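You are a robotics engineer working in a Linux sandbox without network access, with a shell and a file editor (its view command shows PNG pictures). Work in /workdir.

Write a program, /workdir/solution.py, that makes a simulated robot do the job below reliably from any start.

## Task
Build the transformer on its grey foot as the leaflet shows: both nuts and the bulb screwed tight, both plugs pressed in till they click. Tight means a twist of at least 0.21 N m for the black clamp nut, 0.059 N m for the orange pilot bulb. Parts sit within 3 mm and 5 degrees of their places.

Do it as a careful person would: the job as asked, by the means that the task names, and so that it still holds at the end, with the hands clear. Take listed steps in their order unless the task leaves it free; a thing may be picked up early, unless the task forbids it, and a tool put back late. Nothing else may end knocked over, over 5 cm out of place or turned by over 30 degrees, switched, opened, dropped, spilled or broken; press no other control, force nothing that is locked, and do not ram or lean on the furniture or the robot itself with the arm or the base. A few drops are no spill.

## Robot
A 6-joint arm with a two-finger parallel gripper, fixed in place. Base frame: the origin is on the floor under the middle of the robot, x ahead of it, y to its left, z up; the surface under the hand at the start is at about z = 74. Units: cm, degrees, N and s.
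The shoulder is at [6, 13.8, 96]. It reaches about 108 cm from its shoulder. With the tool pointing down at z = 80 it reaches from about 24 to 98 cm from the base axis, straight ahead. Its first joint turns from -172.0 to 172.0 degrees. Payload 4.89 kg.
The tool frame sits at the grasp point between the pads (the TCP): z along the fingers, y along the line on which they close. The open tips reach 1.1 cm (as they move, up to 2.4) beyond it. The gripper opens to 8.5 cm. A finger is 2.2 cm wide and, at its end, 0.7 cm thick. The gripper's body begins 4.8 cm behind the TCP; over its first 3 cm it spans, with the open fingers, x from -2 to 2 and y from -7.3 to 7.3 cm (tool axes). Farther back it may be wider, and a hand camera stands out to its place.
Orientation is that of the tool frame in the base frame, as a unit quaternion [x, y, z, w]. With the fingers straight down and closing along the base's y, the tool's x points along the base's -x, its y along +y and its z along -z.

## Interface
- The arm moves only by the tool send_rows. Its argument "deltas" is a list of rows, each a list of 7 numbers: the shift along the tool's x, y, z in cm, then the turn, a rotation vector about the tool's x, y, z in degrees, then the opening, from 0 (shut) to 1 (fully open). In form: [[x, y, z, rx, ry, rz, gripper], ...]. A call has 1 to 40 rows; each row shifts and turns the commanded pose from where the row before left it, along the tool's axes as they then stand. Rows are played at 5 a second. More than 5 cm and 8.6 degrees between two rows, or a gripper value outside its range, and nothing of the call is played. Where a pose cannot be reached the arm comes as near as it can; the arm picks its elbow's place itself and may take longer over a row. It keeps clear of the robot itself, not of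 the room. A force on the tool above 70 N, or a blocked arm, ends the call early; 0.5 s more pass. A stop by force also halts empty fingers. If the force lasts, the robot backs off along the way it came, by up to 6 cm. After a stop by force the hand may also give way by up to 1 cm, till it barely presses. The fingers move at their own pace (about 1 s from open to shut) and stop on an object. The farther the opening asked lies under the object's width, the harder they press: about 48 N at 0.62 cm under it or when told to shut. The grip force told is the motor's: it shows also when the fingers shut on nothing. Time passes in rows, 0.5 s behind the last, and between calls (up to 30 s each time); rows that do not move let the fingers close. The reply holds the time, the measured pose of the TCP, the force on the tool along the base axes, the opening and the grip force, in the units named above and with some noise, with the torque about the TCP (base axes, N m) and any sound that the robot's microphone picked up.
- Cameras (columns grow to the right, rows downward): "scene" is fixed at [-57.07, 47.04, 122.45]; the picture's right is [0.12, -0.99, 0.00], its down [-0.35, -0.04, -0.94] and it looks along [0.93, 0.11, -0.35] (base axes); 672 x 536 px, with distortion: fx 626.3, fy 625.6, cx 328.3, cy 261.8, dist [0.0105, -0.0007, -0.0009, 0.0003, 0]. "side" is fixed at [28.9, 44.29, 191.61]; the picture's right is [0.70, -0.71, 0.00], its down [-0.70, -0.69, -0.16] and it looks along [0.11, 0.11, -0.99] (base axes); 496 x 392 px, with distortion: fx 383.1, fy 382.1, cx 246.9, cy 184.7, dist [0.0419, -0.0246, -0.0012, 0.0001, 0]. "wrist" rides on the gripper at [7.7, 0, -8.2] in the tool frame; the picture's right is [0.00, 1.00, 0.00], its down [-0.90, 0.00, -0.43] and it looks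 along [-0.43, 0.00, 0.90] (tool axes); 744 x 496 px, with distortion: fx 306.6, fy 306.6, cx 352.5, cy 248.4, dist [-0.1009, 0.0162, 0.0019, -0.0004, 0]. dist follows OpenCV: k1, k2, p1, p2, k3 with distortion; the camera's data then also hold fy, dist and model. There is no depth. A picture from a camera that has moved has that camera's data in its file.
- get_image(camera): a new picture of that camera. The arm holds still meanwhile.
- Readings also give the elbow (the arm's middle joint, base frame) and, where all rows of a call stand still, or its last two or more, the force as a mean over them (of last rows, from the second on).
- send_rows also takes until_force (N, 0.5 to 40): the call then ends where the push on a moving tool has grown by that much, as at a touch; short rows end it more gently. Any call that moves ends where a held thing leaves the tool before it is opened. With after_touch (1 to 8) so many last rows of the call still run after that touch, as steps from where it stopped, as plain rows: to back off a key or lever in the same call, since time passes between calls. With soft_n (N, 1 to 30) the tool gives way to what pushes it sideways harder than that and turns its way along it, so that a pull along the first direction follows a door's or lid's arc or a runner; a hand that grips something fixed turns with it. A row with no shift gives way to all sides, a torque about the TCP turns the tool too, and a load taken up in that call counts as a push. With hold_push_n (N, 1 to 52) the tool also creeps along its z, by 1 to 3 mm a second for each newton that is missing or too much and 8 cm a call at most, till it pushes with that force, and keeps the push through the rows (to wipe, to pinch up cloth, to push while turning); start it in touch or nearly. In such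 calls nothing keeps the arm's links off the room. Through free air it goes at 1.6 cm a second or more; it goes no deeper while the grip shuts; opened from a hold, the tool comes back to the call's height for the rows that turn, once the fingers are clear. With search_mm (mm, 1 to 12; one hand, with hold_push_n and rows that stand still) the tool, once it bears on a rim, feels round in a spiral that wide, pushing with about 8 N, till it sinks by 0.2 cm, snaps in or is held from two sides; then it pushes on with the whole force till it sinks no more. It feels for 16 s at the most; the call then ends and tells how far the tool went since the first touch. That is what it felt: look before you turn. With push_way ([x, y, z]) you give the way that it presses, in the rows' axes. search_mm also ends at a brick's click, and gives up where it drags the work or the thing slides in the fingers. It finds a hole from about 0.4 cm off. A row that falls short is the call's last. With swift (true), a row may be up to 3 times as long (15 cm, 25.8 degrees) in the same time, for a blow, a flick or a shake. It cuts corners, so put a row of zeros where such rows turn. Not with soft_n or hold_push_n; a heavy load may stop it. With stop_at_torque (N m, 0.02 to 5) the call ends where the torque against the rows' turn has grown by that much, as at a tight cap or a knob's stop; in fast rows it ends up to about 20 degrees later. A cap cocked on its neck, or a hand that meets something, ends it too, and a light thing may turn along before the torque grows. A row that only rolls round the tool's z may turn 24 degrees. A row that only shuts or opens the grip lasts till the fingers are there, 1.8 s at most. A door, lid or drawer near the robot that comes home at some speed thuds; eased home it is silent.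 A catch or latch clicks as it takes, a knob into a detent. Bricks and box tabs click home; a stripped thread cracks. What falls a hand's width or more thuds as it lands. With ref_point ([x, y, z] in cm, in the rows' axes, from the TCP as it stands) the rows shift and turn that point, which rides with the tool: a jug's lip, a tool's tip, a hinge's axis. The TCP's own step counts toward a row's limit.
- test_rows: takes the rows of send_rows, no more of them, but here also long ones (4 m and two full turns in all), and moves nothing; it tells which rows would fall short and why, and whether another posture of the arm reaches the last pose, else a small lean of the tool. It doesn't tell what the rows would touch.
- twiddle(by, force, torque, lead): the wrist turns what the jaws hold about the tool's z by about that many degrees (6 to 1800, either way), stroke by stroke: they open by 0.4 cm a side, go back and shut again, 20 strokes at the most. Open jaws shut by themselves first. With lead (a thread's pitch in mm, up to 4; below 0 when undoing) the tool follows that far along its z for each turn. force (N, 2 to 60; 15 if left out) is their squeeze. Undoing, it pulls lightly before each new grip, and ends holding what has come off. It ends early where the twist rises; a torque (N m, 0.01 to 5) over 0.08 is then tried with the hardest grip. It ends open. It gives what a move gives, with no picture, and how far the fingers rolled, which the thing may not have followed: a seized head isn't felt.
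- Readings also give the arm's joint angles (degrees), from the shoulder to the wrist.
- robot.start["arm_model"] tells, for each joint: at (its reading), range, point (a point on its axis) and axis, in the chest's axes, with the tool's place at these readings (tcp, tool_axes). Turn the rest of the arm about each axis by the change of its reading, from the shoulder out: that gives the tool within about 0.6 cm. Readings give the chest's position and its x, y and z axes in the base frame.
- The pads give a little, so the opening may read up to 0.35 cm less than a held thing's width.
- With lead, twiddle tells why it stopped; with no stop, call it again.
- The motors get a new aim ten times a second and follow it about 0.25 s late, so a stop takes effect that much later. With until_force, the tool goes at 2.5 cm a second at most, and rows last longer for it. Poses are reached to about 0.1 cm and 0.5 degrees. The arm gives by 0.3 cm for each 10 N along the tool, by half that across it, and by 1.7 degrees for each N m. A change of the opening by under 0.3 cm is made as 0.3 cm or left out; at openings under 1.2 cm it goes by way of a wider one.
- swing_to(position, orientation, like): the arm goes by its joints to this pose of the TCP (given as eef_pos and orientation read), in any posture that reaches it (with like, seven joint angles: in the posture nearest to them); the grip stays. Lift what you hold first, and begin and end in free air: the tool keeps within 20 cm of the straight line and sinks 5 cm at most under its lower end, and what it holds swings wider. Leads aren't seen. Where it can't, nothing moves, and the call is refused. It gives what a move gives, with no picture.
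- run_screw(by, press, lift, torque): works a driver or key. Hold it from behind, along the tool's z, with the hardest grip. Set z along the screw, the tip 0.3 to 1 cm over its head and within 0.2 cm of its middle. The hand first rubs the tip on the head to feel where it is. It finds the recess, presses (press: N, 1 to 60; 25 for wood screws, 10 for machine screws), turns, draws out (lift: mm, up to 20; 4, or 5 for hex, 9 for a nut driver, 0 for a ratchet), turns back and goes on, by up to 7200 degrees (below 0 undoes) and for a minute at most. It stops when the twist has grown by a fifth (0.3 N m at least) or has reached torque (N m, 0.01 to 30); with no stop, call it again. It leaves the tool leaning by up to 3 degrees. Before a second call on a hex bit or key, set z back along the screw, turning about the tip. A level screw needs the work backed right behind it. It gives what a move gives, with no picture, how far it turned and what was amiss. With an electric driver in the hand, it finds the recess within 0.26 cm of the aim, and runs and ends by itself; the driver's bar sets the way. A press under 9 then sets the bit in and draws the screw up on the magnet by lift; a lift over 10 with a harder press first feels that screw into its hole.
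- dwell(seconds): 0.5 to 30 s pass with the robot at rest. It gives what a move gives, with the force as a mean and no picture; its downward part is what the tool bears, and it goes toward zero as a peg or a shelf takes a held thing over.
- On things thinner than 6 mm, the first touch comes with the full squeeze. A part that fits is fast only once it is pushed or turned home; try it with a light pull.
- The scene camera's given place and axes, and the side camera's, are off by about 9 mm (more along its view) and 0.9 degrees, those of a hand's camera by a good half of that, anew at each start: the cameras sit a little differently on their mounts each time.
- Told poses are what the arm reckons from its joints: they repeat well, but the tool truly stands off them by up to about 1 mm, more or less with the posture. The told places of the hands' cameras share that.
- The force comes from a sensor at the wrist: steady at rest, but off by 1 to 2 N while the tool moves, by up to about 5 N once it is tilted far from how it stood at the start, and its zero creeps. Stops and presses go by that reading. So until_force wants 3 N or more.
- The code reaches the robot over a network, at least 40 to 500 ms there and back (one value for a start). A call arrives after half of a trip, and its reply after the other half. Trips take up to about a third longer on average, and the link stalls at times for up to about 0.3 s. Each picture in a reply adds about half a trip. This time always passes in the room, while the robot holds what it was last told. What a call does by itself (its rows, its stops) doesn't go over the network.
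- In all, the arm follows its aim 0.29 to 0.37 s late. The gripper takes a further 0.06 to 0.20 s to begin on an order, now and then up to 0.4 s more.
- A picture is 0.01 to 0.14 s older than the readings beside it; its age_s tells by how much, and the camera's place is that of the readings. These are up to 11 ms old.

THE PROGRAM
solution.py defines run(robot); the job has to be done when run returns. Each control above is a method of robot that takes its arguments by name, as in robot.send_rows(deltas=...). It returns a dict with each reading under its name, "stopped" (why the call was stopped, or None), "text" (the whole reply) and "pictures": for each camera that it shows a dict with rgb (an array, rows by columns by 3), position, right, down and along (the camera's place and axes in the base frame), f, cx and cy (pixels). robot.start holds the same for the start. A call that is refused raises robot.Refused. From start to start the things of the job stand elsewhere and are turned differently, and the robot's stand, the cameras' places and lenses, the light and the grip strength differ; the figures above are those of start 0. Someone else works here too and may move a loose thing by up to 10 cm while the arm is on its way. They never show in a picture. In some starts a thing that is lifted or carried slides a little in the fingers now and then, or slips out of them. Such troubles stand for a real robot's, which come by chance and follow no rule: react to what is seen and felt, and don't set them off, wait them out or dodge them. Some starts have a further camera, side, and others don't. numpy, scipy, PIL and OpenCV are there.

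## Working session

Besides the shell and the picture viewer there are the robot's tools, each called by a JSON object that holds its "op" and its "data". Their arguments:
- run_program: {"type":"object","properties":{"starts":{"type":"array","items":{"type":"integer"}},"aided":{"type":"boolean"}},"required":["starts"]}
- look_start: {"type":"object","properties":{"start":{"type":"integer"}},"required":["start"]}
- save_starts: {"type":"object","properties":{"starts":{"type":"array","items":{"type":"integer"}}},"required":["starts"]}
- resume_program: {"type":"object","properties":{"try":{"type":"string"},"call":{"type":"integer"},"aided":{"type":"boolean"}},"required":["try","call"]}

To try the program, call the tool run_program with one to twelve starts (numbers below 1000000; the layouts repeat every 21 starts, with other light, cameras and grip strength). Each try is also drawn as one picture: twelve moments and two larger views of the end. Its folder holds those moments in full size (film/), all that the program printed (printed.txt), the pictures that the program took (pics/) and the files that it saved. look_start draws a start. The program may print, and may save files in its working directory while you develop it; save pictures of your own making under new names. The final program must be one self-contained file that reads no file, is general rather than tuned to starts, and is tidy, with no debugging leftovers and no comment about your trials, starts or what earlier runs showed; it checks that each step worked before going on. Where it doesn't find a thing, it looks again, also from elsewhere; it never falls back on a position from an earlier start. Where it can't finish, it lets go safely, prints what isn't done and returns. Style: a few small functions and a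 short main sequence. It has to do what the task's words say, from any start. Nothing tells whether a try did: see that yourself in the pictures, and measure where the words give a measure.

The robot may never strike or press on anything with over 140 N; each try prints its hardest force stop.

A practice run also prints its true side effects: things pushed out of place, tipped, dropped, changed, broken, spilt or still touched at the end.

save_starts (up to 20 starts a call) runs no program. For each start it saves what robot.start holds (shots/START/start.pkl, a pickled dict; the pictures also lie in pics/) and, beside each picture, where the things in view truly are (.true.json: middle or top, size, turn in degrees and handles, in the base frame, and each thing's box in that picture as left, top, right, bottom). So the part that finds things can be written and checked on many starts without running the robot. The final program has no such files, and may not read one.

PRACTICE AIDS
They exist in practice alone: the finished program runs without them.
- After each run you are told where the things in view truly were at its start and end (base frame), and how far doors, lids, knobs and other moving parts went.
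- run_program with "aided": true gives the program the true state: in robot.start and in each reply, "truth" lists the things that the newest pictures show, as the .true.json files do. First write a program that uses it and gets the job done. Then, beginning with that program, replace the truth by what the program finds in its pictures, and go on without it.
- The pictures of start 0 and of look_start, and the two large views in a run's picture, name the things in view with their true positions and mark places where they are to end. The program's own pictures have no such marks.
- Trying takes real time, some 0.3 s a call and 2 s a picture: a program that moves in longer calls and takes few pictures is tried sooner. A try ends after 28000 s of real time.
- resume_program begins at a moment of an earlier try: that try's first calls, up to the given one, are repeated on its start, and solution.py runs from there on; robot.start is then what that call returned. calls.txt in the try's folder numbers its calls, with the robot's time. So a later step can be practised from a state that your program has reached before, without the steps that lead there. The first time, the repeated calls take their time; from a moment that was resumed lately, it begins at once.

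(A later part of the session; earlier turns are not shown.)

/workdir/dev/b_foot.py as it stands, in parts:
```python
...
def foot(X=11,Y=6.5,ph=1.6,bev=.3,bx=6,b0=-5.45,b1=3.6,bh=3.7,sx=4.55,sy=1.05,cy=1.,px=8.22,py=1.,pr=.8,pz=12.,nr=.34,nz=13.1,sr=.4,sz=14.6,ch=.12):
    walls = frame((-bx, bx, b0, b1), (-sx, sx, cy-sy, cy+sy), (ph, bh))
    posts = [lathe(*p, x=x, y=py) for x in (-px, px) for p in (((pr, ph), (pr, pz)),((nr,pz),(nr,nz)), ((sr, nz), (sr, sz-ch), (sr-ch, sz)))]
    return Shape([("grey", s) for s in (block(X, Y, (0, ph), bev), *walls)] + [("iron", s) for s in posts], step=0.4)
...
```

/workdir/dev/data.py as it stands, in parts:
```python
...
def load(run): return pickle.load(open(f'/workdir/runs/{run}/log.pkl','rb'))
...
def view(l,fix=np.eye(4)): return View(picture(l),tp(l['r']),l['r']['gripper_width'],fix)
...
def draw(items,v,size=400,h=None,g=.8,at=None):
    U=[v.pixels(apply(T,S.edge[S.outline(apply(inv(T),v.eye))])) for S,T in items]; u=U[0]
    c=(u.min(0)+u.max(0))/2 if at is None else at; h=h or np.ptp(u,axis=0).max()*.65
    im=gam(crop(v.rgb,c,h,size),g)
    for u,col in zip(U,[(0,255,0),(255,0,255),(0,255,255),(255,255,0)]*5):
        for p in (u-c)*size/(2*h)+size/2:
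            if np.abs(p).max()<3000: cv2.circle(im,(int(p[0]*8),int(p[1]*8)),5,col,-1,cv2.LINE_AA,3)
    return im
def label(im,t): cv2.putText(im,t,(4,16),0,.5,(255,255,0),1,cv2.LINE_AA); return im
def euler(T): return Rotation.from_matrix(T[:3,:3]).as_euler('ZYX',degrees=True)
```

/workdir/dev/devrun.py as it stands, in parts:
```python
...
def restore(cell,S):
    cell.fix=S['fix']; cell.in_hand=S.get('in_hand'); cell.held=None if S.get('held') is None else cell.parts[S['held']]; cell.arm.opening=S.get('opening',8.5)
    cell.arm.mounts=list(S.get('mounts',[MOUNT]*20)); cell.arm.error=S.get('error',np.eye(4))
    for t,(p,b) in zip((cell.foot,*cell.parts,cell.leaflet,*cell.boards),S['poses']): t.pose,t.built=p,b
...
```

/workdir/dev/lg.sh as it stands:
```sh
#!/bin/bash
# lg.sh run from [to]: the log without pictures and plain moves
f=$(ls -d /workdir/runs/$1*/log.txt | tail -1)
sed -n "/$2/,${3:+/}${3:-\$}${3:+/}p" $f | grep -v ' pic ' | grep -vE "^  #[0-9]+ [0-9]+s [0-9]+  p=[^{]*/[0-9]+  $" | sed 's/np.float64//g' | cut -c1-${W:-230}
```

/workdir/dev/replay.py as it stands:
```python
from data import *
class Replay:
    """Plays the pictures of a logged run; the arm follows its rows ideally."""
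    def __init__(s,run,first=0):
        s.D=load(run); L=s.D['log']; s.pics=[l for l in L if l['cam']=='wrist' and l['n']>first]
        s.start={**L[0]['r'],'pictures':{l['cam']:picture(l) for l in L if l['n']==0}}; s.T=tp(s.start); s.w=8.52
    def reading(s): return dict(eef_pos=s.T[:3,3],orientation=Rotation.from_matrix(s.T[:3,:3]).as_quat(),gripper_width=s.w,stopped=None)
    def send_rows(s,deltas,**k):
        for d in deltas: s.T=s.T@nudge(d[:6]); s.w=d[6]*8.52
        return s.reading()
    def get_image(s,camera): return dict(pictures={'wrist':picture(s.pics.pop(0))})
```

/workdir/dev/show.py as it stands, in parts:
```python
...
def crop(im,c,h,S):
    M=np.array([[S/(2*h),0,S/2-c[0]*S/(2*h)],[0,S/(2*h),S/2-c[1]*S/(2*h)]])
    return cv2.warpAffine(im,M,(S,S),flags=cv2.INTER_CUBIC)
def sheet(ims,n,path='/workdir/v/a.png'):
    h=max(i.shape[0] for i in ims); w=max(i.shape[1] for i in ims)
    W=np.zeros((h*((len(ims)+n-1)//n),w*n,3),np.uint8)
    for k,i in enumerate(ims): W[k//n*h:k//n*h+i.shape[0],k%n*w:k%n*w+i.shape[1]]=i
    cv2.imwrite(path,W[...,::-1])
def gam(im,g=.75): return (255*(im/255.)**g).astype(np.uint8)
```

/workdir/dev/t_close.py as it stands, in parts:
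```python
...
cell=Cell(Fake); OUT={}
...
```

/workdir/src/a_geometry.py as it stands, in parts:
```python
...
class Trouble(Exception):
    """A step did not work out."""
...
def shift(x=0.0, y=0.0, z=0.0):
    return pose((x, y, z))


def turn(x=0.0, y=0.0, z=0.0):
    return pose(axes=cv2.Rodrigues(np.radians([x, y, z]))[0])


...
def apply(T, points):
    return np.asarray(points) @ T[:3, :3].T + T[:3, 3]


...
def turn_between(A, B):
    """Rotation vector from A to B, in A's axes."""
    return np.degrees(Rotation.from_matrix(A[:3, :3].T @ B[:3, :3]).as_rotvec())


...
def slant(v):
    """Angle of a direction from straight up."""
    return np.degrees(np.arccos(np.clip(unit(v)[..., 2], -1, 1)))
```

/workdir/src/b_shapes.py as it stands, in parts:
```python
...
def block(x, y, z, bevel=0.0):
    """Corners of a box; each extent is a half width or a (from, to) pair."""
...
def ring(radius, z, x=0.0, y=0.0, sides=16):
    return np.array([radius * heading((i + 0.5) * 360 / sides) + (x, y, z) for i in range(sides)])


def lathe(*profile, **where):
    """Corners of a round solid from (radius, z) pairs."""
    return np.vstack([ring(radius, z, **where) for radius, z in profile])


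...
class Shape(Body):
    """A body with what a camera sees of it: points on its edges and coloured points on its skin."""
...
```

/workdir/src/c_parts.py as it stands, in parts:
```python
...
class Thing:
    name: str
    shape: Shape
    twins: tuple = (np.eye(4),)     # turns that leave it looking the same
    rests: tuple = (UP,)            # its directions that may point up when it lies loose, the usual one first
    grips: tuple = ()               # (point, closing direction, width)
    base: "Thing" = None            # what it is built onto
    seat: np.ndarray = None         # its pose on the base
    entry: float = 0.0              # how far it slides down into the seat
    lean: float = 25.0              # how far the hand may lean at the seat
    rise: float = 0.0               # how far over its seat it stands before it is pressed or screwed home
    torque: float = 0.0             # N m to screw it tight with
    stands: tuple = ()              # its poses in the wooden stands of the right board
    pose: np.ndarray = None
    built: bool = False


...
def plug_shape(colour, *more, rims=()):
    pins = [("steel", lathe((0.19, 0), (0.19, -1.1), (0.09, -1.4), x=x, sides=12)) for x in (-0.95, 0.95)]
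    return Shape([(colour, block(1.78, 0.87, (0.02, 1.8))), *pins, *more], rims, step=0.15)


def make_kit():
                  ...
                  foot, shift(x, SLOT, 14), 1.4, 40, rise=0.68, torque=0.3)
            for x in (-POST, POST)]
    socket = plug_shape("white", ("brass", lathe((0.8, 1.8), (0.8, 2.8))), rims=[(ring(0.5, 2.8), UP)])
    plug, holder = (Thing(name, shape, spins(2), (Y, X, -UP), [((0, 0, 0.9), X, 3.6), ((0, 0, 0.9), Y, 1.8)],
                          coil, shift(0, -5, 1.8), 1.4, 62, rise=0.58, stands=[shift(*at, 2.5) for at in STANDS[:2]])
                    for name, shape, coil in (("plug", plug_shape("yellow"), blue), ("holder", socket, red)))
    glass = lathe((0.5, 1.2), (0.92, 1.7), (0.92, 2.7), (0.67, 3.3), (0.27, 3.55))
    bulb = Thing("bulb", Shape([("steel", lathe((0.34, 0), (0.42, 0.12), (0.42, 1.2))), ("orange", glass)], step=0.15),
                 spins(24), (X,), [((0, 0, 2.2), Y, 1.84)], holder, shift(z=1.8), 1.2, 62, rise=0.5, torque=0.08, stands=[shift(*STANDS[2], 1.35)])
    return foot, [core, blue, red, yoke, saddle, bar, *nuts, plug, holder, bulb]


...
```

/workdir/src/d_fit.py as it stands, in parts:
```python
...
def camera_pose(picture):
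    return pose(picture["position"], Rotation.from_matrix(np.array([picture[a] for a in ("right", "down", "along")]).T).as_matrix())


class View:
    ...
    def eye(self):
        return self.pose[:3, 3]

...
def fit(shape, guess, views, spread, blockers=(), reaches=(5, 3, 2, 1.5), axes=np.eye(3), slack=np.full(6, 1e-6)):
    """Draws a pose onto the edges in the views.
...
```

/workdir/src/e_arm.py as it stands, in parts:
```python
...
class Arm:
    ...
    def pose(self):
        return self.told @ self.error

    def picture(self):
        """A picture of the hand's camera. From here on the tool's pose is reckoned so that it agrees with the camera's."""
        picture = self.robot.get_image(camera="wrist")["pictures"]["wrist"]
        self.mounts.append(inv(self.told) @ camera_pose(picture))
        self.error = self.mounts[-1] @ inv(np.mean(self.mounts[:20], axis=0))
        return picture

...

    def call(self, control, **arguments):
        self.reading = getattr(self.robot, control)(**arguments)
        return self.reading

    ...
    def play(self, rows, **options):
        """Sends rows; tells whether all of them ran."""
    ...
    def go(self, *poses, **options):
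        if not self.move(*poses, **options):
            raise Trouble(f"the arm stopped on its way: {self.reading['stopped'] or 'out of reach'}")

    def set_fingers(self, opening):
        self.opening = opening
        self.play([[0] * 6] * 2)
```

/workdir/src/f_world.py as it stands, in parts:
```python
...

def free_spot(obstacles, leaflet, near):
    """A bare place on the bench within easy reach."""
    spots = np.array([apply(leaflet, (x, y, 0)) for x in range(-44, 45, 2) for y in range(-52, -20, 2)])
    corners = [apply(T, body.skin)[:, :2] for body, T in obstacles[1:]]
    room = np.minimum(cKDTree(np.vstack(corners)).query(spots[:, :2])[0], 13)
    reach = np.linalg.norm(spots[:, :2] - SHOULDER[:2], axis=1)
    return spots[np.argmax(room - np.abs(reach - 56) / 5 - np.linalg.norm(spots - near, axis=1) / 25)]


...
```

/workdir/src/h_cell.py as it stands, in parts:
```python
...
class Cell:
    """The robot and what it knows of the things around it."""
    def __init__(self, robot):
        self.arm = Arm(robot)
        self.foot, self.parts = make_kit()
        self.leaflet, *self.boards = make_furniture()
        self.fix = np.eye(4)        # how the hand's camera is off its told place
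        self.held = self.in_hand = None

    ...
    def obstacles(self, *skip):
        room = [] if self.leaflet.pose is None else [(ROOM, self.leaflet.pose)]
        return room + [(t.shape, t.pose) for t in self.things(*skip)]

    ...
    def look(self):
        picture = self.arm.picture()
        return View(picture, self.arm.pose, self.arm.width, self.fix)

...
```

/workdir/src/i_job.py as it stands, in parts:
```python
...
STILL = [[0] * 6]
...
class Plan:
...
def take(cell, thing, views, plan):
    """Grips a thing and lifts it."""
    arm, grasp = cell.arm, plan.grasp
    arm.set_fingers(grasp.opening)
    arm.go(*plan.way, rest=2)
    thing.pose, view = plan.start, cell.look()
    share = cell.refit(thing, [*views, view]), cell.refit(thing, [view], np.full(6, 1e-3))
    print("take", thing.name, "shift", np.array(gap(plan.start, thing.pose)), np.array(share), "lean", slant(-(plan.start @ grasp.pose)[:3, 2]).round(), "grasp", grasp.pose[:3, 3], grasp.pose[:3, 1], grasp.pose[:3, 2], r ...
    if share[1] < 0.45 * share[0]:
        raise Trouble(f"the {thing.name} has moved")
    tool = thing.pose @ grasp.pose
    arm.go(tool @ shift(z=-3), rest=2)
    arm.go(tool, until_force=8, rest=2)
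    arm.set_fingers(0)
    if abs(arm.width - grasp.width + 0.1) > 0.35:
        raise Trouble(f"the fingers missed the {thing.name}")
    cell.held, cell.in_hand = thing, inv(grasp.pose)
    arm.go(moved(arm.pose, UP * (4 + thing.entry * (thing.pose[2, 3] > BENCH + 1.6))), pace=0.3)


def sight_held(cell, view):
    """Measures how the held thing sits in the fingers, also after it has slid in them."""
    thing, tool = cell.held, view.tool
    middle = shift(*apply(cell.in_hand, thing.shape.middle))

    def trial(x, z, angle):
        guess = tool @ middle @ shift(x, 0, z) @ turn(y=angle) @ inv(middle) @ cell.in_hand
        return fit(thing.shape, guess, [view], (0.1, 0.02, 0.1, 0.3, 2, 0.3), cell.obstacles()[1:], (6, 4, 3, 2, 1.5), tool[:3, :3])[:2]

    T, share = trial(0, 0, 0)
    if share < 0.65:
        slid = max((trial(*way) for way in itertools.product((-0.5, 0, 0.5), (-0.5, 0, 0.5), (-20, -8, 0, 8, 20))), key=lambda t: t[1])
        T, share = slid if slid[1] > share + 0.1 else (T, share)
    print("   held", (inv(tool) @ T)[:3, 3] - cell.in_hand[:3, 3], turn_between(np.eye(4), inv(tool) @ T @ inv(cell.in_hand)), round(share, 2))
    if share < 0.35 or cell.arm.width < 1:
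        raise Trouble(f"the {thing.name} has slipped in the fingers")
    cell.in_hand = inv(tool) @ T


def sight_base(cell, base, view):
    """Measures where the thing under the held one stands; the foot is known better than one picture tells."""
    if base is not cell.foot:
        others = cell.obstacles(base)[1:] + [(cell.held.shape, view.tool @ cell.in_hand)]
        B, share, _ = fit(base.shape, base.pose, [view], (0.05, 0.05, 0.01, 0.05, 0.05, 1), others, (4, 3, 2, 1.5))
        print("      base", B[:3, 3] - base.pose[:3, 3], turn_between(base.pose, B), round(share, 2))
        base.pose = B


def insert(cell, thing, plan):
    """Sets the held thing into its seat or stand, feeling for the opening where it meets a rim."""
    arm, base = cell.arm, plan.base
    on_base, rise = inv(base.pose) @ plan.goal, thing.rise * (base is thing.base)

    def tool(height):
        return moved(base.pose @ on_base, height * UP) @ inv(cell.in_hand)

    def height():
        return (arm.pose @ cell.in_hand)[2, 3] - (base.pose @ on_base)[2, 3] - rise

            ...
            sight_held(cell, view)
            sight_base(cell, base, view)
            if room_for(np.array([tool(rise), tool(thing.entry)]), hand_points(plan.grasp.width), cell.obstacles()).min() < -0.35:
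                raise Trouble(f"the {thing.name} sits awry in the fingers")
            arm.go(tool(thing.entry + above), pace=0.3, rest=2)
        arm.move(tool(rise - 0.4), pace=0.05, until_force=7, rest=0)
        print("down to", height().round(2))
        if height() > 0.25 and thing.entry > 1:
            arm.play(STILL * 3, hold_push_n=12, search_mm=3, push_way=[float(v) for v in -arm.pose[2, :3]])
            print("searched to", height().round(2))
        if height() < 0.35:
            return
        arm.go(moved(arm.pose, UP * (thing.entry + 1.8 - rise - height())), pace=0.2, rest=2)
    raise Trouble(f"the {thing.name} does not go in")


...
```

```bash
cd /workdir; export OMP_NUM_THREADS=1; cat dev/show.py; cat > dev/look.py <<'EOF'
# look.py RUN size halfwidth cx cy idx... : crops of logged pictures
from data import *
import glob
run=os.path.basename(sorted(glob.glob(f'/workdir/runs/{sys.argv[1]}*'))[-1]) if (os:=__import__('os')) else 0
D=load(run); size,h,cx,cy=map(int,sys.argv[2:6])
ims=[label(gam(crop(picture(D['log'][int(i)])['rgb'],np.array([cx,cy]),h,size),.8),str(D['log'][int(i)]['n'])) for i in sys.argv[6:]]
sheet(ims,min(len(ims),1200//size))
EOF
grep ' pic ' runs/016_start18/log.txt | tail -8; python dev/look.py 016 400 70 352 290 -6 -5 -4 -3 -2 -1
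```

```text
import sys,pickle; sys.path.insert(0,'/workdir/dev')
from simple import *
def campose(p): return pose(p['position'],np.array([p['right'],p['down'],p['along']]).T)
def K(p): return np.array([[p['f'],0,p['cx']],[0,p['fy'],p['cy']],[0,0,1]])
def proj(p,X,C=None):
    Xc=apply(inv(campose(p) if C is None else C),np.atleast_2d(X))
    return cv2.projectPoints(Xc,np.zeros(3),np.zeros(3),K(p),np.array(p['dist'],float))[0][:,0]
def crop(im,c,h,S):
    M=np.array([[S/(2*h),0,S/2-c[0]*S/(2*h)],[0,S/(2*h),S/2-c[1]*S/(2*h)]])
    return cv2.warpAffine(im,M,(S,S),flags=cv2.INTER_CUBIC)
def sheet(ims,n,path='/workdir/v/a.png'):
    h=max(i.shape[0] for i in ims); w=max(i.shape[1] for i in ims)
    W=np.zeros((h*((len(ims)+n-1)//n),w*n,3),np.uint8)
    for k,i in enumerate(ims): W[k//n*h:k//n*h+i.shape[0],k%n*w:k%n*w+i.shape[1]]=i
    cv2.imwrite(path,W[...,::-1])
def gam(im,g=.75): return (255*(im/255.)**g).astype(np.uint8)
  #278 pic 5 holder
  #281 pic 6 holder
  #287 pic 7 holder
  #289 pic 8 holder
  #294 pic 9 holder
  #296 pic 10 holder
  #301 pic 11 holder
  #303 pic 12 holder
```

View /workdir/v/a.png

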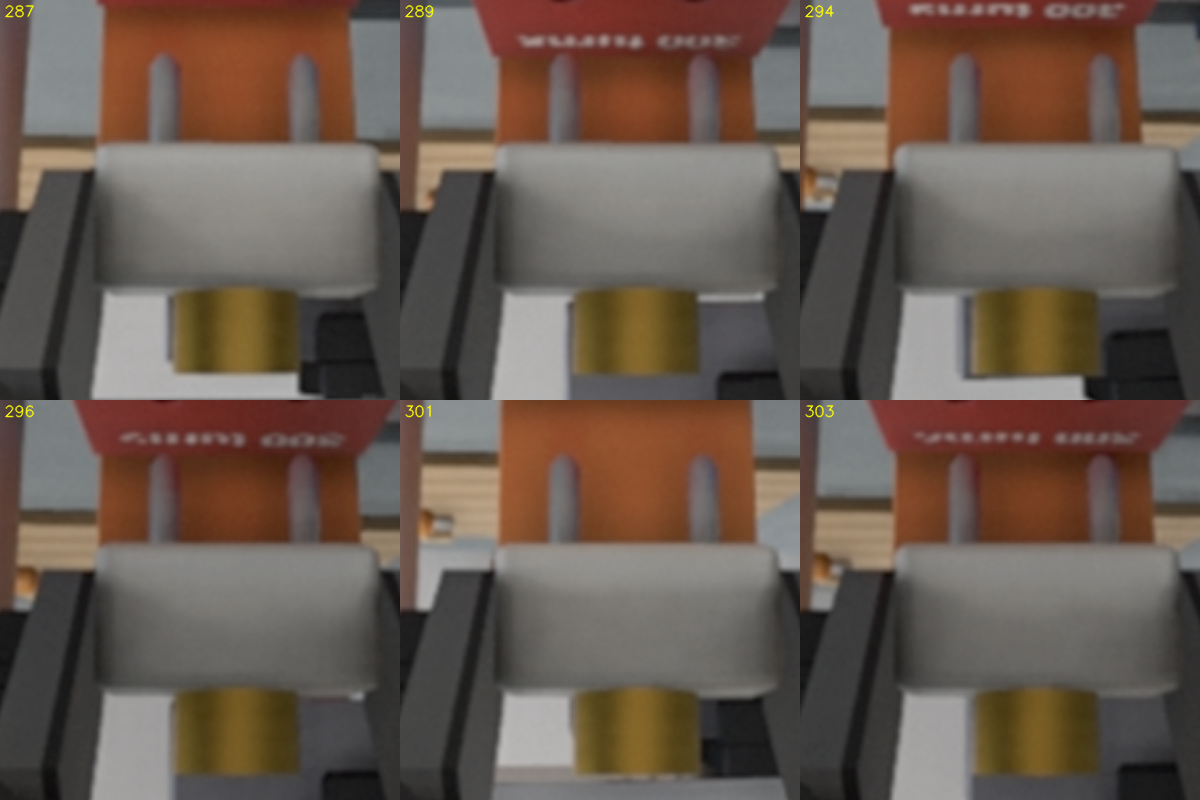

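```bash
cd /workdir; export OMP_NUM_THREADS=1; python -c "
import json
d=json.load(open('shots/0/pics/000_scene.true.json'))
for t in d['things']:
    if any(k in t['name'] for k in('plug','holder','bulb','coil')): print(t)
"; cat dev/b_parts.py dev/t_close.py; grep -n "ok\b" -c runs/016_start18/log.txt; ls runs/016_start18
```

```text
{'name': 'blue coil', 'centre': [19.1, 61.0, 77.5], 'size': [4.6, 8.4, 5.2], 'yaw': -131.0, 'tilt': 0, 'foot_top_z': [74.9, 80.1], 'box': [275, 330, 342, 395]}
{'name': 'red coil', 'centre': [80.1, 37.7, 77.3], 'size': [4.6, 8.4, 5.2], 'yaw': 42.0, 'tilt': 13, 'foot_top_z': [74.0, 80.5], 'box': [432, 225, 476, 254]}
{'name': 'yellow link plug', 'centre': [29.6, 46.0, 74.9], 'size': [3.6, 1.8, 3.2], 'yaw': 73.0, 'tilt': 90, 'foot_top_z': [74.0, 75.8], 'box': [403, 338, 429, 357]}
{'name': 'white bulb holder', 'centre': [60.7, 51.5, 74.9], 'size': [3.6, 1.8, 4.2], 'yaw': -153.0, 'tilt': 90, 'foot_top_z': [74.0, 75.8], 'box': [378, 268, 400, 281]}
{'name': 'orange pilot bulb', 'centre': [63.7, 15.1, 75.8], 'size': [1.8, 1.8, 3.6], 'yaw': -14.0, 'tilt': 90, 'foot_top_z': [74.9, 76.7], 'box': [565, 270, 584, 278]}
from bundle import *
from t_parts import prep,err
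OUT=pickle.load(open('close.pkl','rb')); cell=Cell(Fake)
def core(X=4.5,Y=1.,h=2.,i=2.5,top=7.8,c=.2,cz=.2):
    leg = np.vstack([block((i, X), Y, (h, top-cz)), block((i+c, X-c), Y-c, (h, top))])
    return Shape([("iron", s) for s in (block(X, Y, (0, h)), leg, leg * (-1, 1, 1))])
def coil(H=2.3,C=2.19,f=.44,g=4.76,top=5.2,hole=1.08,ty=-6.1,th=1.8,hx=.95,hy=-5.,hr=.21):
    layers = ('red', H, (0, f)), ("copper", C, (f, g)), ('red', H, (g, top))
    solids = [(c, s) for c, half, z in layers for s in frame((-half, half) * 2, (-hole, hole) * 2, z)]
    return Shape(solids + [('red', block(H, (ty, -H), (0, th)))], rims=[(ring(hr, th, x, hy, sides=10), UP) for x in (-hx, hx)])
def yoke(X=4.5,Y=1.,Z=1.): return Shape([("iron", block(X,Y,Z))])
def saddle(X=1.8,Y=1.6,i=1.09,m=.8,top=1.4):
    lips = [block(X, (i, Y), (0, m)) * (1, side, 1) for side in (-1, 1)]
    return Shape([("black", s) for s in (block(X, Y, (m, top)), *lips)], step=0.2)
def bar(X=9.7,Y=1.2,Z=.5,r=.45,p=8.2):
    return Shape([("steel", block(X,Y,Z))], [(ring(r, Z * side, x), side * UP) for x in (-p, p) for side in (-1, 1)], step=0.3)
def nut(R=1.5,lo=-.5,r=.41):
    return Shape([("black", lathe((R, lo), (R, 0.8), sides=12))],[(ring(r, 0.8), UP)], step=0.2)
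def plug(X=1.8,Y=.9,top=1.8,b=.15,r=.19,p=.95,l=1.4,tip=.3):
    pins = [("steel", lathe((r, 0), (r, tip-l), (0.09, -l), x=x, sides=12)) for x in (-p, p)]
    return Shape([('yellow', block(X,Y, (0, top), b)), *pins], step=0.15)
def holder(X=1.8,Y=.9,top=1.8,b=.15,r=.19,p=.95,l=1.4,R=.81,st=2.8,hr=.5):
    pins = [("steel", lathe((r, 0), (r, .3-l), (0.09, -l), x=x, sides=12)) for x in (-p, p)]
    return Shape([('yellow', block(X,Y, (0, top), b)), *pins,("brass", lathe((R, top), (R, st)))],[(ring(hr, st), UP)], step=0.15)
def bulb(r0=.34,r=.42,z1=1.2,r1=.5,R=.92,z2=1.7,z3=2.7,r4=.67,z4=3.3,r5=.27,top=3.55):
    return Shape([("steel", lathe((r0, 0), (r, 0.12), (r, z1))), ("orange", lathe((r1, z1), (R, z2), (R, z3), (r4, z4), (r5, top)))], step=0.15)
J={'core':(core,[0]),'coil':(coil,[1,2]),'yoke':(yoke,[3]),'saddle':(saddle,[4]),'bar':(bar,[5]),'nut':(nut,[6,7]),'plug':(plug,[8]),'holder':(holder,[9]),'bulb':(bulb,[10])}
for name in sys.argv[1:]:
    fn,ks=J[name]; G=[]
    for run,o in OUT.items():
        D=load(run); tr=truth_of(D,cell)
        for k in ks:
            T=o['parts'][k]; th=cell.parts[k]
            if T is None or err(th,T,tr)[0]>.4 or (name=='saddle' and T[2,2]<0): continue
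            if name=='nut' and T[2,2]<0: T=T@turn(x=180)
            spread=(.3,.3,.3,5,5,5)
            if name=='bar': T=pose(T[:3,3])@turn(z=euler(T)[0]); spread=(.3,.3,.3,.1,.1,5)
            G.append(dict(T=T,views=[view(D['log'][i],o['fix']) for i in o['idx'][k]],spread=spread,t=min([tr[p] for p in tr if p.name==th.name],key=lambda t:np.linalg.norm(T[:3,3]-t['centre']))))
    free=list(inspect.signature(fn).parameters); kw=bundle(fn,G,free,reaches=(2,2,1.5,1.5,1.5,1.5,1.5,1.5)); S=fn(**kw)
    E=np.array([apply(g['T'],S.middle if name!='nut' else (0,0,0))-g['t']['centre'] for g in G]); print('   n',len(G),'size',G[0]['t']['size'],'err mean',E.mean(0),'sd',E.std(0))
from t_parts import *
cell=Cell(Fake); OUT={}
for run in (FULL if len(sys.argv)<2 else sys.argv[1:]):
    D=load(run); tr,fix=prep(D,cell); t0=time.time(); L=cell.leaflet.pose; out=run[4:].ljust(8); OUT[run]=dict(fix=fix,foot=cell.foot.pose,parts=[],idx=[])
    ground=plane(L,np.arange(-50,60,2),np.arange(-54,6,2)).reshape(-1,3)
    for th in cell.parts:
        if th in tr: th.pose=rough(th,tr[th])
    for k,th in enumerate(cell.parts):
        idx=[i for i,l in enumerate(D['log']) if l['tag']==th.name]
        if th.name=='nut': idx=idx[2*(k-6):2*(k-6)+2]
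        OUT[run]['idx'].append(idx); OUT[run]['parts'].append(None)
        if len(idx)<2: continue
        V=[view(D['log'][i],fix) for i in idx]
        known=[(t.shape,t.pose) for t in (cell.foot,*cell.parts) if t is not th and t.pose is not None]+[(ROOM,L)]
        c=apply(th.pose,th.shape.middle); grid=plane(pose((*c[:2],74)),np.arange(-12,12,.5),np.arange(-12,12,.5))
        r,T=find(th,[Clues(v,ground,known) for v in V],grid,known,2)
        if T is None: out+=' NONE'; continue
        OUT[run]['parts'][-1]=T; e=err(th,T,tr)
        out+=f" |{th.name[:4]} {r:.1f}"+(f" !{e[0]:.1f}cm {e[1]:.0f} {e[2]:.0f}d" if e[0]>.3 or e[1]>4 or e[2]>4 else '')
    print(out,'%.0fs'%(time.time()-t0),flush=True)
pickle.dump(OUT,open('close.pkl','wb'))
0
calls.txt
film
film.png
log.pkl
log.txt
pics
printed.txt
solution.py
```

```bash
cd /workdir/dev; export OMP_NUM_THREADS=1; cat bundle.py; time python b_parts.py plug holder bulb 2>&1 | tail -12; grep -A1 -E "take (plug|holder)|held|down to|searched" ../runs/014_start18/log.txt | grep -vE '^--| pic |^  #' | tail -12
```

```text
from data import *
import inspect
def bundle(fn,groups,free,reaches=(2,1.5,1.5,1.5),blockers=None,**kw):
    """groups: dicts T, views, spread, slack. Shared dims by Schur."""
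    kw={**{k:p.default for k,p in inspect.signature(fn).parameters.items()},**kw}
    for g in groups: g['x']=np.zeros(12); g['T0']=g['T']; g['cams']=[v.pose for v in g['views']]
    for reach in reaches:
        S=fn(**kw); D=[]
        for k in free:
            S2=fn(**{**kw,k:kw[k]+.003})
            d,nn=cKDTree(np.c_[S2.edge,.05*(S2.left+S2.right)]).query(np.c_[S.edge,.05*(S.left+S.right)])
            dd=(S2.edge[nn]-S.edge); dd-=S.along*dot(dd,S.along); D.append(np.where((d[:,None]<.3)&(np.linalg.norm(dd,axis=1,keepdims=True)<.009),dd/.003,0))
        D=np.array(D); tree=cKDTree(S.edge); H=np.eye(len(free))*30; b=np.zeros(len(free)); keep=[]; res=[]
        for g in groups:
            pivot=pose(apply(g['T0'],S.middle),g.get('axes',np.eye(3))); J=[];r=[];w=[];K=[]
            for v in g['views']:
                P,sl,m,ww=edge_terms(S,g['T'],v,reach,g.get('blockers',()))
                if not len(P): continue
                i=tree.query(apply(inv(g['T']),P))[1]
                J.append(np.c_[leverage(P,sl,pivot),-leverage(P,sl,v.pose)]); r.append(m); w.append(ww); K.append((D[:,i]*(sl@g['T'][:3,:3])).sum(2).T)
            J,K,r,w=np.vstack(J),np.vstack(K),np.concatenate(r),np.concatenate(w); st=np.r_[g['spread'],g.get('slack',np.full(6,1e-6))]**-2.
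            W=w/(1+(r/.5)**2); A=np.linalg.inv(J.T*W@J+np.diag(st)); B=J.T*W@K; c=J.T@(W*r)-st*g['x']
            H+=K.T*W@K-B.T@A@B; b+=K.T@(W*r)-B.T@A@c; keep.append((A,B,c,pivot)); res.append(np.abs(r[w>.5]))
        d=np.linalg.solve(H,b)*1.3
        for k,e in zip(free,d): kw[k]+=e
        for g,(A,B,c,pivot) in zip(groups,keep):
            g['x']+=A@(c-B@d); g['T']=pivot@nudge(g['x'][:6])@inv(pivot)@g['T0']
            for v,C in zip(g['views'],g['cams']): v.pose=C@nudge(g['x'][6:])
    sd=np.sqrt(np.diag(np.linalg.inv(H)))
    print(fn.__name__,'res %.3f'%np.median(np.concatenate(res)),' '.join(f'{k}={kw[k]:.3f}({s*1000:.0f})' for k,s in zip(free,sd)))
    return kw
plug res 0.177 X=1.805(5) Y=0.943(14) top=1.824(10) b=0.239(16) r=0.188(4) p=0.951(3) l=1.432(40) tip=0.383(68)
   n 9 size [3.6, 1.8, 3.2] err mean [-0.03  0.02  0.07] sd [0.05 0.06 0.07]
holder res 0.216 X=1.807(5) Y=0.923(14) top=1.824(8) b=0.210(15) r=0.187(4) p=0.952(3) l=1.402(22) R=0.798(5) st=2.824(6) hr=0.555(23)
   n 9 size [3.6, 1.8, 4.2] err mean [-0.01  0.01  0.07] sd [0.05 0.06 0.04]
bulb res 0.237 r0=0.331(32) r=0.428(5) z1=1.226(16) r1=0.541(15) R=0.922(5) z2=1.713(22) z3=2.688(34) r4=0.677(18) z4=3.263(24) r5=0.226(41) top=3.536(20)
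   n 8 size [1.8, 1.8, 3.6] err mean [0.02 0.04 0.05] sd [0.05 0.09 0.04]
down to 1.26
searched to 0.629964829121505
seat [ 8.36  0.99 14.63]
take plug shift [0.02 0.61] 0.84 lean 45.0 grasp [ 0.   -1.61  2.51] [-1.  0.  0.] [ 0.    0.71 -0.71] 5.2 blue coil
   held [-0.06 -0.05  0.02] [ 0.18  0.04 -0.15] 0.78
   held [-0.21  0.02 -0.03] [-0.02  1.38 -0.03] 0.92
      base [ 0.08 -0.02  0.  ] [-0.01 -0.    0.5 ] 0.93
   held [-0.05  0.01  0.09] [ 0.05 -0.41 -0.07] 0.85
      base [-0.   -0.01  0.  ] [-0.   -0.01 -0.16] 0.94
down to 0.97
searched to 0.5767619179125347
seat [ 0.05 -4.93  2.38]
real	0m15.290s
user	0m12.163s
sys	0m0.772s
```

```bash
cd /workdir/dev; export OMP_NUM_THREADS=1; cat > t_held.py <<'EOF'
from replay import *
from devrun import *
def plugm(b,*more,rims=(),X=1.8,Y=.9,top=1.8,tip=((0.19,-1.1),(0.09,-1.4))):
    pins=[("steel",lathe((0.19,0),*tip,x=x,sides=12)) for x in(-.95,.95)]
    return Shape([('white',block(X,Y,(0,top),b)),*pins,*more],rims,step=.15)
sock=(("brass", lathe((0.8, 1.8), (0.8, 2.8))),)
for run,n,k,idx,side in (('016_start18',259,9,range(7,13),1),):
    D=load(run); cell=Cell(Fake); restore(cell,D['states'][n]); th=cell.parts[k]
    G=pose((0,1.61,2.51),np.c_[np.cross((side,0,0),(0,-.7071,-.7071)),(side,0,0),(0,-.7071,-.7071)])
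    for name,S in (('old',th.shape),*((f'b{b}',plugm(b,*sock,rims=[(ring(.5,2.8),UP)])) for b in(.1,.15,.2))):
        print(name)
        for i in idx:
            v=view(D['log'][i],cell.fix); tool=camera_pose(D['log'][i]['pic'])@inv(np.mean(cell.arm.mounts,axis=0)); v.tool=tool; v.hand=(v.hand[0],tool)
            T0=tool@inv(G); T,sh,_=fit(S,T0,[v],(.3,.05,.3,.5,8,.5),(),(6,4,3,2,1.5,1.5,1.5),tool[:3,:3])
            d=inv(T0)@T; print('  ',i,'tips',apply(d,(0,0,-1.4)),'mid',apply(d,(0,0,.9))-(0,0,.9),turn_between(np.eye(4),d),round(sh,2))
EOF
python t_held.py
```

```text
old
   7 tips [-0.02  0.21 -1.46] mid [-0.01  0.01 -0.07] [4.84 0.14 0.  ] 0.82
   8 tips [-0.02  0.24 -1.45] mid [-0.01  0.03 -0.06] [ 5.3   0.21 -0.01] 0.79
   9 tips [-0.02  0.26 -1.4 ] mid [-0.03  0.15 -0.  ] [ 2.82 -0.12  0.06] 0.77
   10 tips [-0.02  0.26 -1.45] mid [-0.01  0.05 -0.06] [5.18 0.21 0.02] 0.74
   11 tips [-0.02  0.25 -1.45] mid [-0.    0.05 -0.06] [5.03 0.38 0.02] 0.85
   12 tips [-0.03  0.26 -1.45] mid [-0.02  0.05 -0.06] [5.38 0.39 0.06] 0.83
b0.1
   7 tips [-0.01  0.06 -1.44] mid [-0.01 -0.02 -0.04] [ 2.08  0.03 -0.01] 0.79
   8 tips [-0.01 -0.05 -1.4 ] mid [-0.01 -0.01 -0.  ] [-0.97 -0.06  0.04] 0.69
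   9 tips [-0.02  0.27 -1.41] mid [-0.03  0.12 -0.01] [ 3.79 -0.17  0.06] 0.84
   10 tips [-0.01  0.17 -1.44] mid [-0.01  0.02 -0.04] [3.65 0.05 0.02] 0.8
   11 tips [-0.01  0.13 -1.44] mid [-0.    0.   -0.04] [ 3.13  0.12 -0.  ] 0.75
   12 tips [-0.02  0.2  -1.44] mid [-0.01  0.01 -0.05] [4.66 0.25 0.01] 0.76
b0.15
   7 tips [-0.01  0.09 -1.42] mid [-0.01  0.04 -0.03] [ 1.28 -0.13 -0.01] 0.81
   8 tips [-0.02  0.19 -1.44] mid [-0.01  0.05 -0.05] [3.54 0.17 0.  ] 0.82
   9 tips [-0.02  0.27 -1.4 ] mid [-0.03  0.16 -0.  ] [ 2.7  -0.14  0.07] 0.83
   10 tips [-0.02  0.2  -1.44] mid [-0.01  0.05 -0.04] [ 3.59  0.11 -0.02] 0.79
   11 tips [-0.01  0.05 -1.42] mid [-0.    0.04 -0.02] [0.47 0.11 0.  ] 0.78
   12 tips [-0.01  0.15 -1.42] mid [-0.01  0.07 -0.02] [ 1.96 -0.12  0.02] 0.8
b0.2
   7 tips [-0.01  0.13 -1.42] mid [-0.02  0.08 -0.02] [ 1.13 -0.13  0.  ] 0.79
   8 tips [-0.02  0.21 -1.44] mid [-0.02  0.08 -0.04] [3.15 0.16 0.02] 0.82
   9 tips [-0.02  0.31 -1.39] mid [-0.03  0.22  0.01] [ 2.21 -0.14  0.04] 0.82
   10 tips [-0.02  0.22 -1.44] mid [-0.02  0.09 -0.04] [ 3.22  0.14 -0.  ] 0.76
   11 tips [-0.01  0.09 -1.41] mid [-0.01  0.09 -0.01] [-0.02  0.15  0.01] 0.77
   12 tips [-0.02  0.19 -1.41] mid [-0.02  0.12 -0.02] [ 1.8  -0.12  0.03] 0.79
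```

```bash
cd /workdir; export OMP_NUM_THREADS=1; python - <<'EOF'
s=open('src/c_parts.py').read()
s=s.replace("block(1.78, 0.87, (0.02, 1.8))","block(1.8, 0.91, (0, 1.81), 0.17)")
s=s.replace("""    torque: float = 0.0             # N m to screw it tight with
""","""    torque: float = 0.0             # N m to screw it tight with
    squeeze: float = 9.0            # how far under its width the fingers are told to go
""")
s=s.replace("rise=0.5, torque=0.08, stands","rise=0.5, torque=0.08, squeeze=0.3, stands")
open('src/c_parts.py','w').write(s)
s=open('src/f_world.py').read()
s=s.replace('''def free_spot(''','''def settled(thing):
    """A thing's pose, laid flat where it differs from that by less than pictures can tell."""
    ups = np.array([(thing.pose @ twin)[:3, :3] @ up for twin in thing.twins for up in thing.rests])
    up, middle = ups[slant(ups).argmin()], shift(*apply(thing.pose, thing.shape.middle))
    if np.radians(slant(up)) * thing.shape.radius > 0.2 or thing.name == "bulb":
        return thing.pose
    return middle @ turn(*np.degrees(np.cross(up, UP))) @ inv(middle) @ thing.pose


def free_spot(''')
open('src/f_world.py','w').write(s)
s=open('src/i_job.py').read()
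a=s.index('def sight_held'); b=s.index('def sight_base')
s=s[:a]+'''def sight_held(cell, view):
    """Measures how the held thing sits in the fingers. What one view hardly tells stays as gripped, unless it has slid."""
    thing, tool = cell.held, view.tool
    middle = shift(*apply(cell.gripped, thing.shape.middle))

    def trial(x, z, angle, freedom=5):
        guess = tool @ middle @ shift(x, 0, z) @ turn(y=angle) @ inv(middle) @ cell.gripped
        spread = (0.02 * freedom, 0.02, 0.02 * freedom, 0.2, 0.3 * freedom, 0.2)
        return fit(thing.shape, guess, [view], spread, cell.obstacles()[1:], (6, 4, 3, 2, 1.5), tool[:3, :3])[:2]

    T, share = trial(0, 0, 0, 1)
    if share < 0.65:
        slid = max((trial(*way) for way in itertools.product((-0.5, 0, 0.5), (-0.5, 0, 0.5), (-20, -8, 0, 8, 20))), key=lambda t: t[1])
        print("   slid?", round(share, 2), round(slid[1], 2))
        if slid[1] > share + 0.15:
            T, share = slid
            cell.gripped = inv(tool) @ T
    print("   held", (inv(tool) @ T)[:3, 3] - cell.in_hand[:3, 3], turn_between(np.eye(4), inv(tool) @ T @ inv(cell.in_hand)), round(share, 2))
    if share < 0.35 or not cell.arm.grips():
        raise Trouble(f"the {thing.name} has slipped in the fingers")
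    cell.in_hand = inv(tool) @ T


'''+s[b:]
s=s.replace("""    tool = thing.pose @ grasp.pose
    arm.go(tool @ shift(z=-3), rest=2)""","""    tool = settled(thing) @ grasp.pose
    arm.go(tool @ shift(z=-3), rest=2)""")
s=s.replace("""    arm.set_fingers(0)
    if abs(arm.width - grasp.width + 0.1) > 0.35:""","""    arm.set_fingers(max(grasp.width - thing.squeeze, 0))
    if not arm.grips() or abs(arm.width - grasp.width + 0.1) > 0.35:""")
s=s.replace("cell.held, cell.in_hand = thing, inv(grasp.pose)","cell.held, cell.gripped, cell.in_hand = thing, inv(grasp.pose), inv(grasp.pose)")
s=s.replace("""            arm.play(STILL * 3, hold_push_n=12, search_mm=3, push_way=[float(v) for v in -arm.pose[2, :3]])
            print("searched to", height().round(2))
""","""            push_down(arm, STILL * 3, search_mm=3)
            print("searched to", height().round(2))
        if 0.25 < height() < thing.entry - rise - 0.2:
            tip = apply(inv(arm.pose), apply(base.pose @ on_base, (0, 0, 0)) + UP * (height() + rise + thing.shape.corners[:, 2].min()))
            push_down(arm, [[0, 0, 0, 0, way, 0] for way in [1] * 4 + [-1] * 8 + [1] * 4], ref_point=tip.tolist())
            print("rocked to", height().round(2))
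""")
s=s.replace('''def insert(''','''def push_down(arm, rows, force=12, **options):
    arm.play(rows, hold_push_n=force, push_way=(-arm.pose[2, :3]).tolist(), **options)


def insert(''')
open('src/i_job.py','w').write(s)
s=open('src/e_arm.py').read()
s=s.replace('''    def call(self''','''    def grips(self):
        return self.width > 1 and self.reading["grip_force"] > 5

    def call(self''')
open('src/e_arm.py','w').write(s)
s=open('src/h_cell.py').read()
s=s.replace("self.held = self.in_hand = None","self.held = None\n        self.gripped = self.in_hand = None      # its pose in the tool's axes: when it was gripped, and as last seen")
open('src/h_cell.py','w').write(s)
s=open('dev/devrun.py').read()
s=s.replace("cell.in_hand=S.get('in_hand');","cell.gripped=cell.in_hand=S.get('in_hand');")
open('dev/devrun.py','w').write(s)
EOF
cd dev; (time python t_close.py) 2>&1 | tail -14
```

```text
start1   |core 0.6 |blue 1.2 |red  1.2 |yoke 0.9 |sadd 1.3 |bar 1.1 |nut 1.2 |nut 1.1 |plug 1.3 |hold 1.2 |bulb 1.2 12s
start17  |core 0.8 |blue 1.3 |red  1.3 |yoke 1.0 |sadd 1.2 |bar 1.2 |nut 0.9 |nut 1.1 |plug 1.3 |hold 0.9 |bulb 1.2 12s
start3   |core 0.7 |blue 1.3 |red  1.1 |yoke 1.0 |sadd 1.0 |bar 1.3 |nut 1.0 |nut 1.1 |plug 1.2 |hold 1.2 |bulb 1.2 11s
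start5   |core 0.5 |blue 1.2 |red  1.2 |yoke 1.0 |sadd 1.1 |bar 1.3 |nut 1.1 |nut 1.0 |plug 1.2 |hold 0.9 |bulb 1.2 10s
start9   |core 0.6 |blue 1.2 |red  1.0 |yoke 1.2 |sadd 1.0 |bar 1.2 |nut 0.9 |nut 0.9 |plug 1.1 |hold 1.3 |bulb 1.0 11s
start11  |core 0.5 |blue 1.3 |red  1.2 |yoke 0.9 |sadd 1.2 |bar 1.2 !0.1cm 5 0d |nut 1.2 |nut 1.1 |plug 1.2 |hold 1.1 |bulb 0.6 !1.8cm 1 0d 10s
start13  |core 0.5 |blue 1.2 |red  1.0 |yoke 0.8 |sadd 1.2 |bar 1.4 |nut 0.9 |nut 1.0 |plug 1.3 |hold 1.1 |bulb 1.1 9s
start16  |core 0.6 |blue 1.1 |red  1.1 |yoke 0.9 |sadd 1.3 |bar 1.2 |nut 1.1 |nut 0.9 |plug 1.3 |hold 1.1 |bulb 0.9 10s
start18  |core 0.6 |blue 1.0 |red  1.2 |yoke 0.8 !0.5cm 1 0d |sadd 1.2 |bar 1.3 |nut 1.1 |nut 1.0 |plug 1.3 |hold 1.2 |bulb 1.2 10s

real	1m39.203s
user	1m26.996s
sys	0m1.512s
```

{"op": "resume_program", "data": {"try": "runs/015_start18", "call": 259}}

```text
start 18: the program ran to its end; ended at 945 s after 56 calls; force stops 0; side effects: none; picture: runs/017_start18/film.png
truly, at the start (base frame, cm): transformer foot middle [70.4, 11.0, 81.3], turned -176.0 degrees; iron core middle [56.6, 33.6, 78.8], turned -51.0 degrees; blue coil middle [96.3, 40.0, 76.6], turned 52.0 degrees; red coil middle [48.9, -40.8, 77.2], turned -79.0 degrees; iron yoke middle [57.0, 44.9, 75.9], turned -144.0 degrees; rubber saddle middle [41.7, 13.1, 74.7], turned -168.0 degrees; clamp bar middle [73.2, 47.5, 76.2], turned -59.0 degrees; black clamp nut middle [73.8, -39.1, 75.7], turned 157.0 degrees; black clamp nut middle [68.1, -7.1, 74.8], turned -12.0 degrees; yellow link plug middle [77.8, -44.8, 74.9], turned 161.0 degrees; white bulb holder middle [75.5, -13.8, 74.9], turned 104.0 degrees; orange pilot bulb middle [60.6, -28.6, 75.8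], turned -86.0 degrees; left transformer parts board middle [62.9, 41.3, 74.8], turned -59.0 degrees; transformer leaflet middle [93.1, 7.0, 87.3], turned -90.0 degrees
truly, at the end (base frame, cm): transformer foot middle [70.4, 11.0, 81.3], turned -176.0 degrees; iron core middle [70.4, 10.0, 79.7], turned 4.0 degrees; blue coil middle [73.8, 12.2, 80.4], turned -176.0 degrees; red coil middle [66.8, 11.8, 80.4], turned -176.0 degrees; iron yoke middle [70.4, 9.8, 84.6], turned -177.0 degrees; rubber saddle middle [70.3, 9.8, 85.5], turned -177.0 degrees; clamp bar middle [70.5, 10.0, 86.7], turned 4.0 degrees; black clamp nut middle [62.2, 9.4, 88.0], turned 95.0 degrees; black clamp nut middle [78.6, 10.6, 88.0], turned 13.0 degrees; yellow link plug middle [73.6, 15.2, 79.8], turned 4.0 degrees; white bulb holder middle [66.6, 14.8, 80.3], turned 4.0 degrees; orange pilot bulb middle [60.6, -28.6, 75.8], turned -86.0 degrees; right transformer parts board middle [66.6, -28.8, 75.2], turned -88.0 degrees
! Trouble('the bulb has moved')
```

```bash
cd /workdir; dev/lg.sh 017 '== holder'
```

```text
== holder 259
locate holder 1.1 [0.03 0.04 0.05]
take holder shift [0.02 0.19] [0.89 0.95] lean 1.0 grasp [ 0.   -2.58  0.9 ] [-1.  0.  0.] [0. 1. 0.] 5.2 None
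  #268 846s 3 until_force=8 p=75.69 -13.73 77.57 F=-1.0 0.1 0.4 M=-0.01 -0.17 0.02 w=5.17/0  
  #272 855s 10 until_force=5 p=49.53 -3.06 77.57 F=-1.1 -0.2 1.2 M=0.02 -0.17 0.01 w=3.59/37 stopped in row 10: touch 
locate holder 0.97 [ 0.07 -0.03  0.01]
take holder shift [0.01 1.06] [0.79 0.71] lean 45.0 grasp [0.   1.61 2.51] [1. 0. 0.] [ 0.   -0.71 -0.71] 5.2 red coil
  #283 873s 3 until_force=8 p=51.02 -3.87 76.61 F=-1.8 -0.1 -0.3 M=0.04 -0.20 -0.18 w=5.21/0  
   held [-0.01 -0.02  0.  ] [-0.04  0.11  0.02] 0.89
      base [-0.02  0.08 -0.01] [-0.   -0.    0.51] 0.93
   held [ 0. -0.  0.] [ 0.08  0.05 -0.08] 0.74
      base [ 0.01 -0.04  0.  ] [-0.01  0.   -0.16] 0.89
  #291 887s 7 until_force=7 p=66.45 16.37 83.18 F=-0.9 -1.7 1.2 M=0.10 -0.19 0.13 w=3.59/38 stopped in row 7: touch 
down to 0.48
  #292 898s 3 hold_push_n=12 search_mm=3 p=66.23 16.60 83.12 F=-1.3 -0.3 6.7 M=0.08 -0.18 0.21 w=3.59/38 stopped in row 3: it sank and bears again, or is held from two sides {'the tool went since the first touch': [-0.22, 0.23, -0
searched to 0.46
  #293 902s 16 hold_push_n=12 ref_point=[1.483038260948085, 0.08075074348202804, 4.056023788778134] p=66.28 16.64 82.68 F=-2.2 -2.4 12.3 M=-0.16 -0.16 0.13 w=3.59/38  
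rocked to 0.04
sits holder [ 0.13 -0.23  0.59] [0.75 0.42 0.36] 0.83
  #303 919s 6 until_force=5 p=66.39 14.94 85.38 F=-0.9 -0.5 1.3 M=0.04 -0.19 0.00 w=0.0/30 stopped in row 6: touch 
  #304 923s 15 hold_push_n=50 p=66.50 14.85 84.73 F=-8.7 -1.8 40.7 M=-0.08 0.07 -0.06 w=0.0/28  {'heard': 'snap'}
PRESSED  | ft_force: [-11.1, -2.2, 49.8] | mean force: [-8.65, -1.75, 40.66] | torque: [-0.08, 0.07, -0.06] | gripper_width: 0.0 | grip_force: 28.1 | joint angles: [1.4, 28.5, 0.0, 100.3, 129.1, 90.1, -3.5] | elbow: [26.31, 1.21, 
sits holder [-0.05 -0.18 -0.01] [-0.42 -0.49  0.32] 0.87
== bulb 308
locate bulb 1.14 [0.   0.04 0.01]
take bulb shift [0.   1.46] [0.75 0.17] lean 52.0 grasp [1.85 0.   3.38] [0. 1. 0.] [-0.61  0.   -0.79] 3.4 holder
Traceback (most recent call last):
  File "/workdir/dev/devrun.py", line 17, in run
    cfg.job(cell,mark)
    ~~~~~~~^^^^^^^^^^^
  File "/workdir/dev/cfg.py", line 6, in job
    if not p.built: mark(p.name); mount(cell,p)
                                  ~~~~~^^^^^^^^
  File "/workdir/src/i_job.py", line 204, in mount
    place(cell, thing)
    ~~~~~^^^^^^^^^^^^^
  File "/workdir/src/i_job.py", line 144, in place
    take(cell, thing, views, plan)
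    ~~~~^^^^^^^^^^^^^^^^^^^^^^^^^^
  File "/workdir/src/i_job.py", line 42, in take
    raise Trouble(f"the {thing.name} has moved")
a_geometry.Trouble: the bulb has moved
! Trouble('the bulb has moved')
```

```bash
cd /workdir/dev; export OMP_NUM_THREADS=1; grep ' pic ' ../runs/017*/log.txt | tr -d '\n'; echo; cat > t.py <<'EOF'
from replay import *
from devrun import *
D=load('017_start18'); cell=Cell(Fake); restore(cell,D['states'][259]); red=cell.parts[2]; blue=cell.parts[1]; F=cell.foot.pose
rel=lambda T:np.r_[(inv(F)@T)[:3,3],euler(inv(F)@T)]
print('foot',F[:3,3],euler(F)); print('fix',cell.fix[:3,3],turn_between(np.eye(4),cell.fix))
for t in cell.parts[:9]: print(t.name,rel(t.pose))
S2=load('017_start18')['states'][308]['poses']; print('red later',rel(S2[3][0]),'holder',rel(S2[10][0]))
cell.parts[9].pose=S2[10][0]
for i in range(7,14):
    v=view(D['log'][i],cell.fix); o=f'{i} eye {apply(inv(F),v.eye)}'
    for t in (red,blue,cell.foot):
        T,sh,_=fit(t.shape,t.pose,[v],(.3,.3,.01,.05,.05,2),cell.obstacles(t)[1:],(6,4,3,2,1.5)); o+=f' | {t.name[:4]} {rel(T)[[0,1,3]]} {sh:.2f}'
    print(o)
b=cell.parts[10]; b.pose=D['states'][308]['poses'][11][0]
V=[view(l,cell.fix) for l in D['log'][-3:]]; T,sh,_=fit(b.shape,b.pose,V[:2],(.3,.3,.3,5,5,5),(),(8,6,4,3,2,1.5))
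sheet([draw([(b.shape,T)],v,400,h=70) for v in V]+[draw([(red.shape,red.pose)],view(D['log'][i],cell.fix),400,h=150) for i in (8,9,10)],3)
EOF
python t.py
```

```text
  #261 pic 1 holder  #263 pic 2 holder  #266 pic 3 holder  #276 pic 4 holder  #278 pic 5 holder  #281 pic 6 holder  #287 pic 7 holder  #289 pic 8 holder  #296 pic 9 holder  #298 pic 10 holder  #301 pic 11 holder  #306 pic 12 holder  #308 pic 13 holder  #310 pic 14 bulb  #312 pic 15 bulb  #315 pic 16 bulb
foot [70.65 10.89 74.14] [-176.17   -0.16    0.  ]
fix [-0.56  0.51  1.25] [-0.14  0.52 -0.2 ]
core [ 0.3   1.01  1.81  0.21 -0.33  0.04]
blue coil [-3.25  1.06  3.76  0.48  0.45  0.06]
red coil [3.75 1.09 3.75 0.22 0.35 0.06]
yoke [ 0.3   1.14 10.59 -0.08 -0.37 -0.36]
saddle [ 0.4   1.25 10.78 -0.11  0.28 -0.11]
bar [ 0.21  0.99 12.71  0.09  0.16 -0.23]
nut [-7.96  0.96 14.    0.08 -0.01 -0.01]
nut [ 8.2  1.  14.  -0.   0.  -0. ]
plug [-3.27 -4.05  5.68 -0.46  0.96 -3.69]
red later [3.76 1.05 3.75 0.58 0.35 0.05] holder [ 3.78 -4.14  5.53  0.9  -0.14 -0.37]
7 eye [  4.37 -15.32  11.78] | red  [3.76 0.99 0.86] 0.59 | blue [-3.19  1.   -0.46] 0.78 | foot [ 0.27 -0.05  0.02] 0.43
8 eye [  4.58 -15.57  10.68] | red  [3.74 1.05 0.69] 0.59 | blue [-3.24  1.06 -0.49] 0.75 | foot [ 0.24 -0.1  -0.48] 0.57
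9 eye [  5.   -19.45  11.7 ] | red  [3.84 0.89 1.11] 0.83 | blue [-3.19  0.91  0.07] 0.80 | foot [0.22 0.09 0.04] 0.61
10 eye [  5.78 -12.23  22.3 ] | red  [3.83 0.88 1.14] 0.81 | blue [-3.25  0.93  0.13] 0.82 | foot [ 0.3  -0.06  0.22] 0.70
11 eye [10.7  -3.51 22.63] | red  [3.76 0.94 1.19] 0.61 | blue [-3.21  0.99 -0.95] 0.78 | foot [ 0.22  0.04 -0.14] 0.82
12 eye [10.72 -3.55 20.65] | red  [ 3.76  0.91 -0.05] 0.72 | blue [-3.26  0.92 -0.09] 0.59 | foot [-0.08 -0.01  0.05] 0.64
13 eye [ 1.84 -9.   23.56] | red  [3.76 0.88 0.2 ] 0.79 | blue [-3.25  0.92  0.17] 0.88 | foot [ 0.27  0.03 -0.21] 0.62
```

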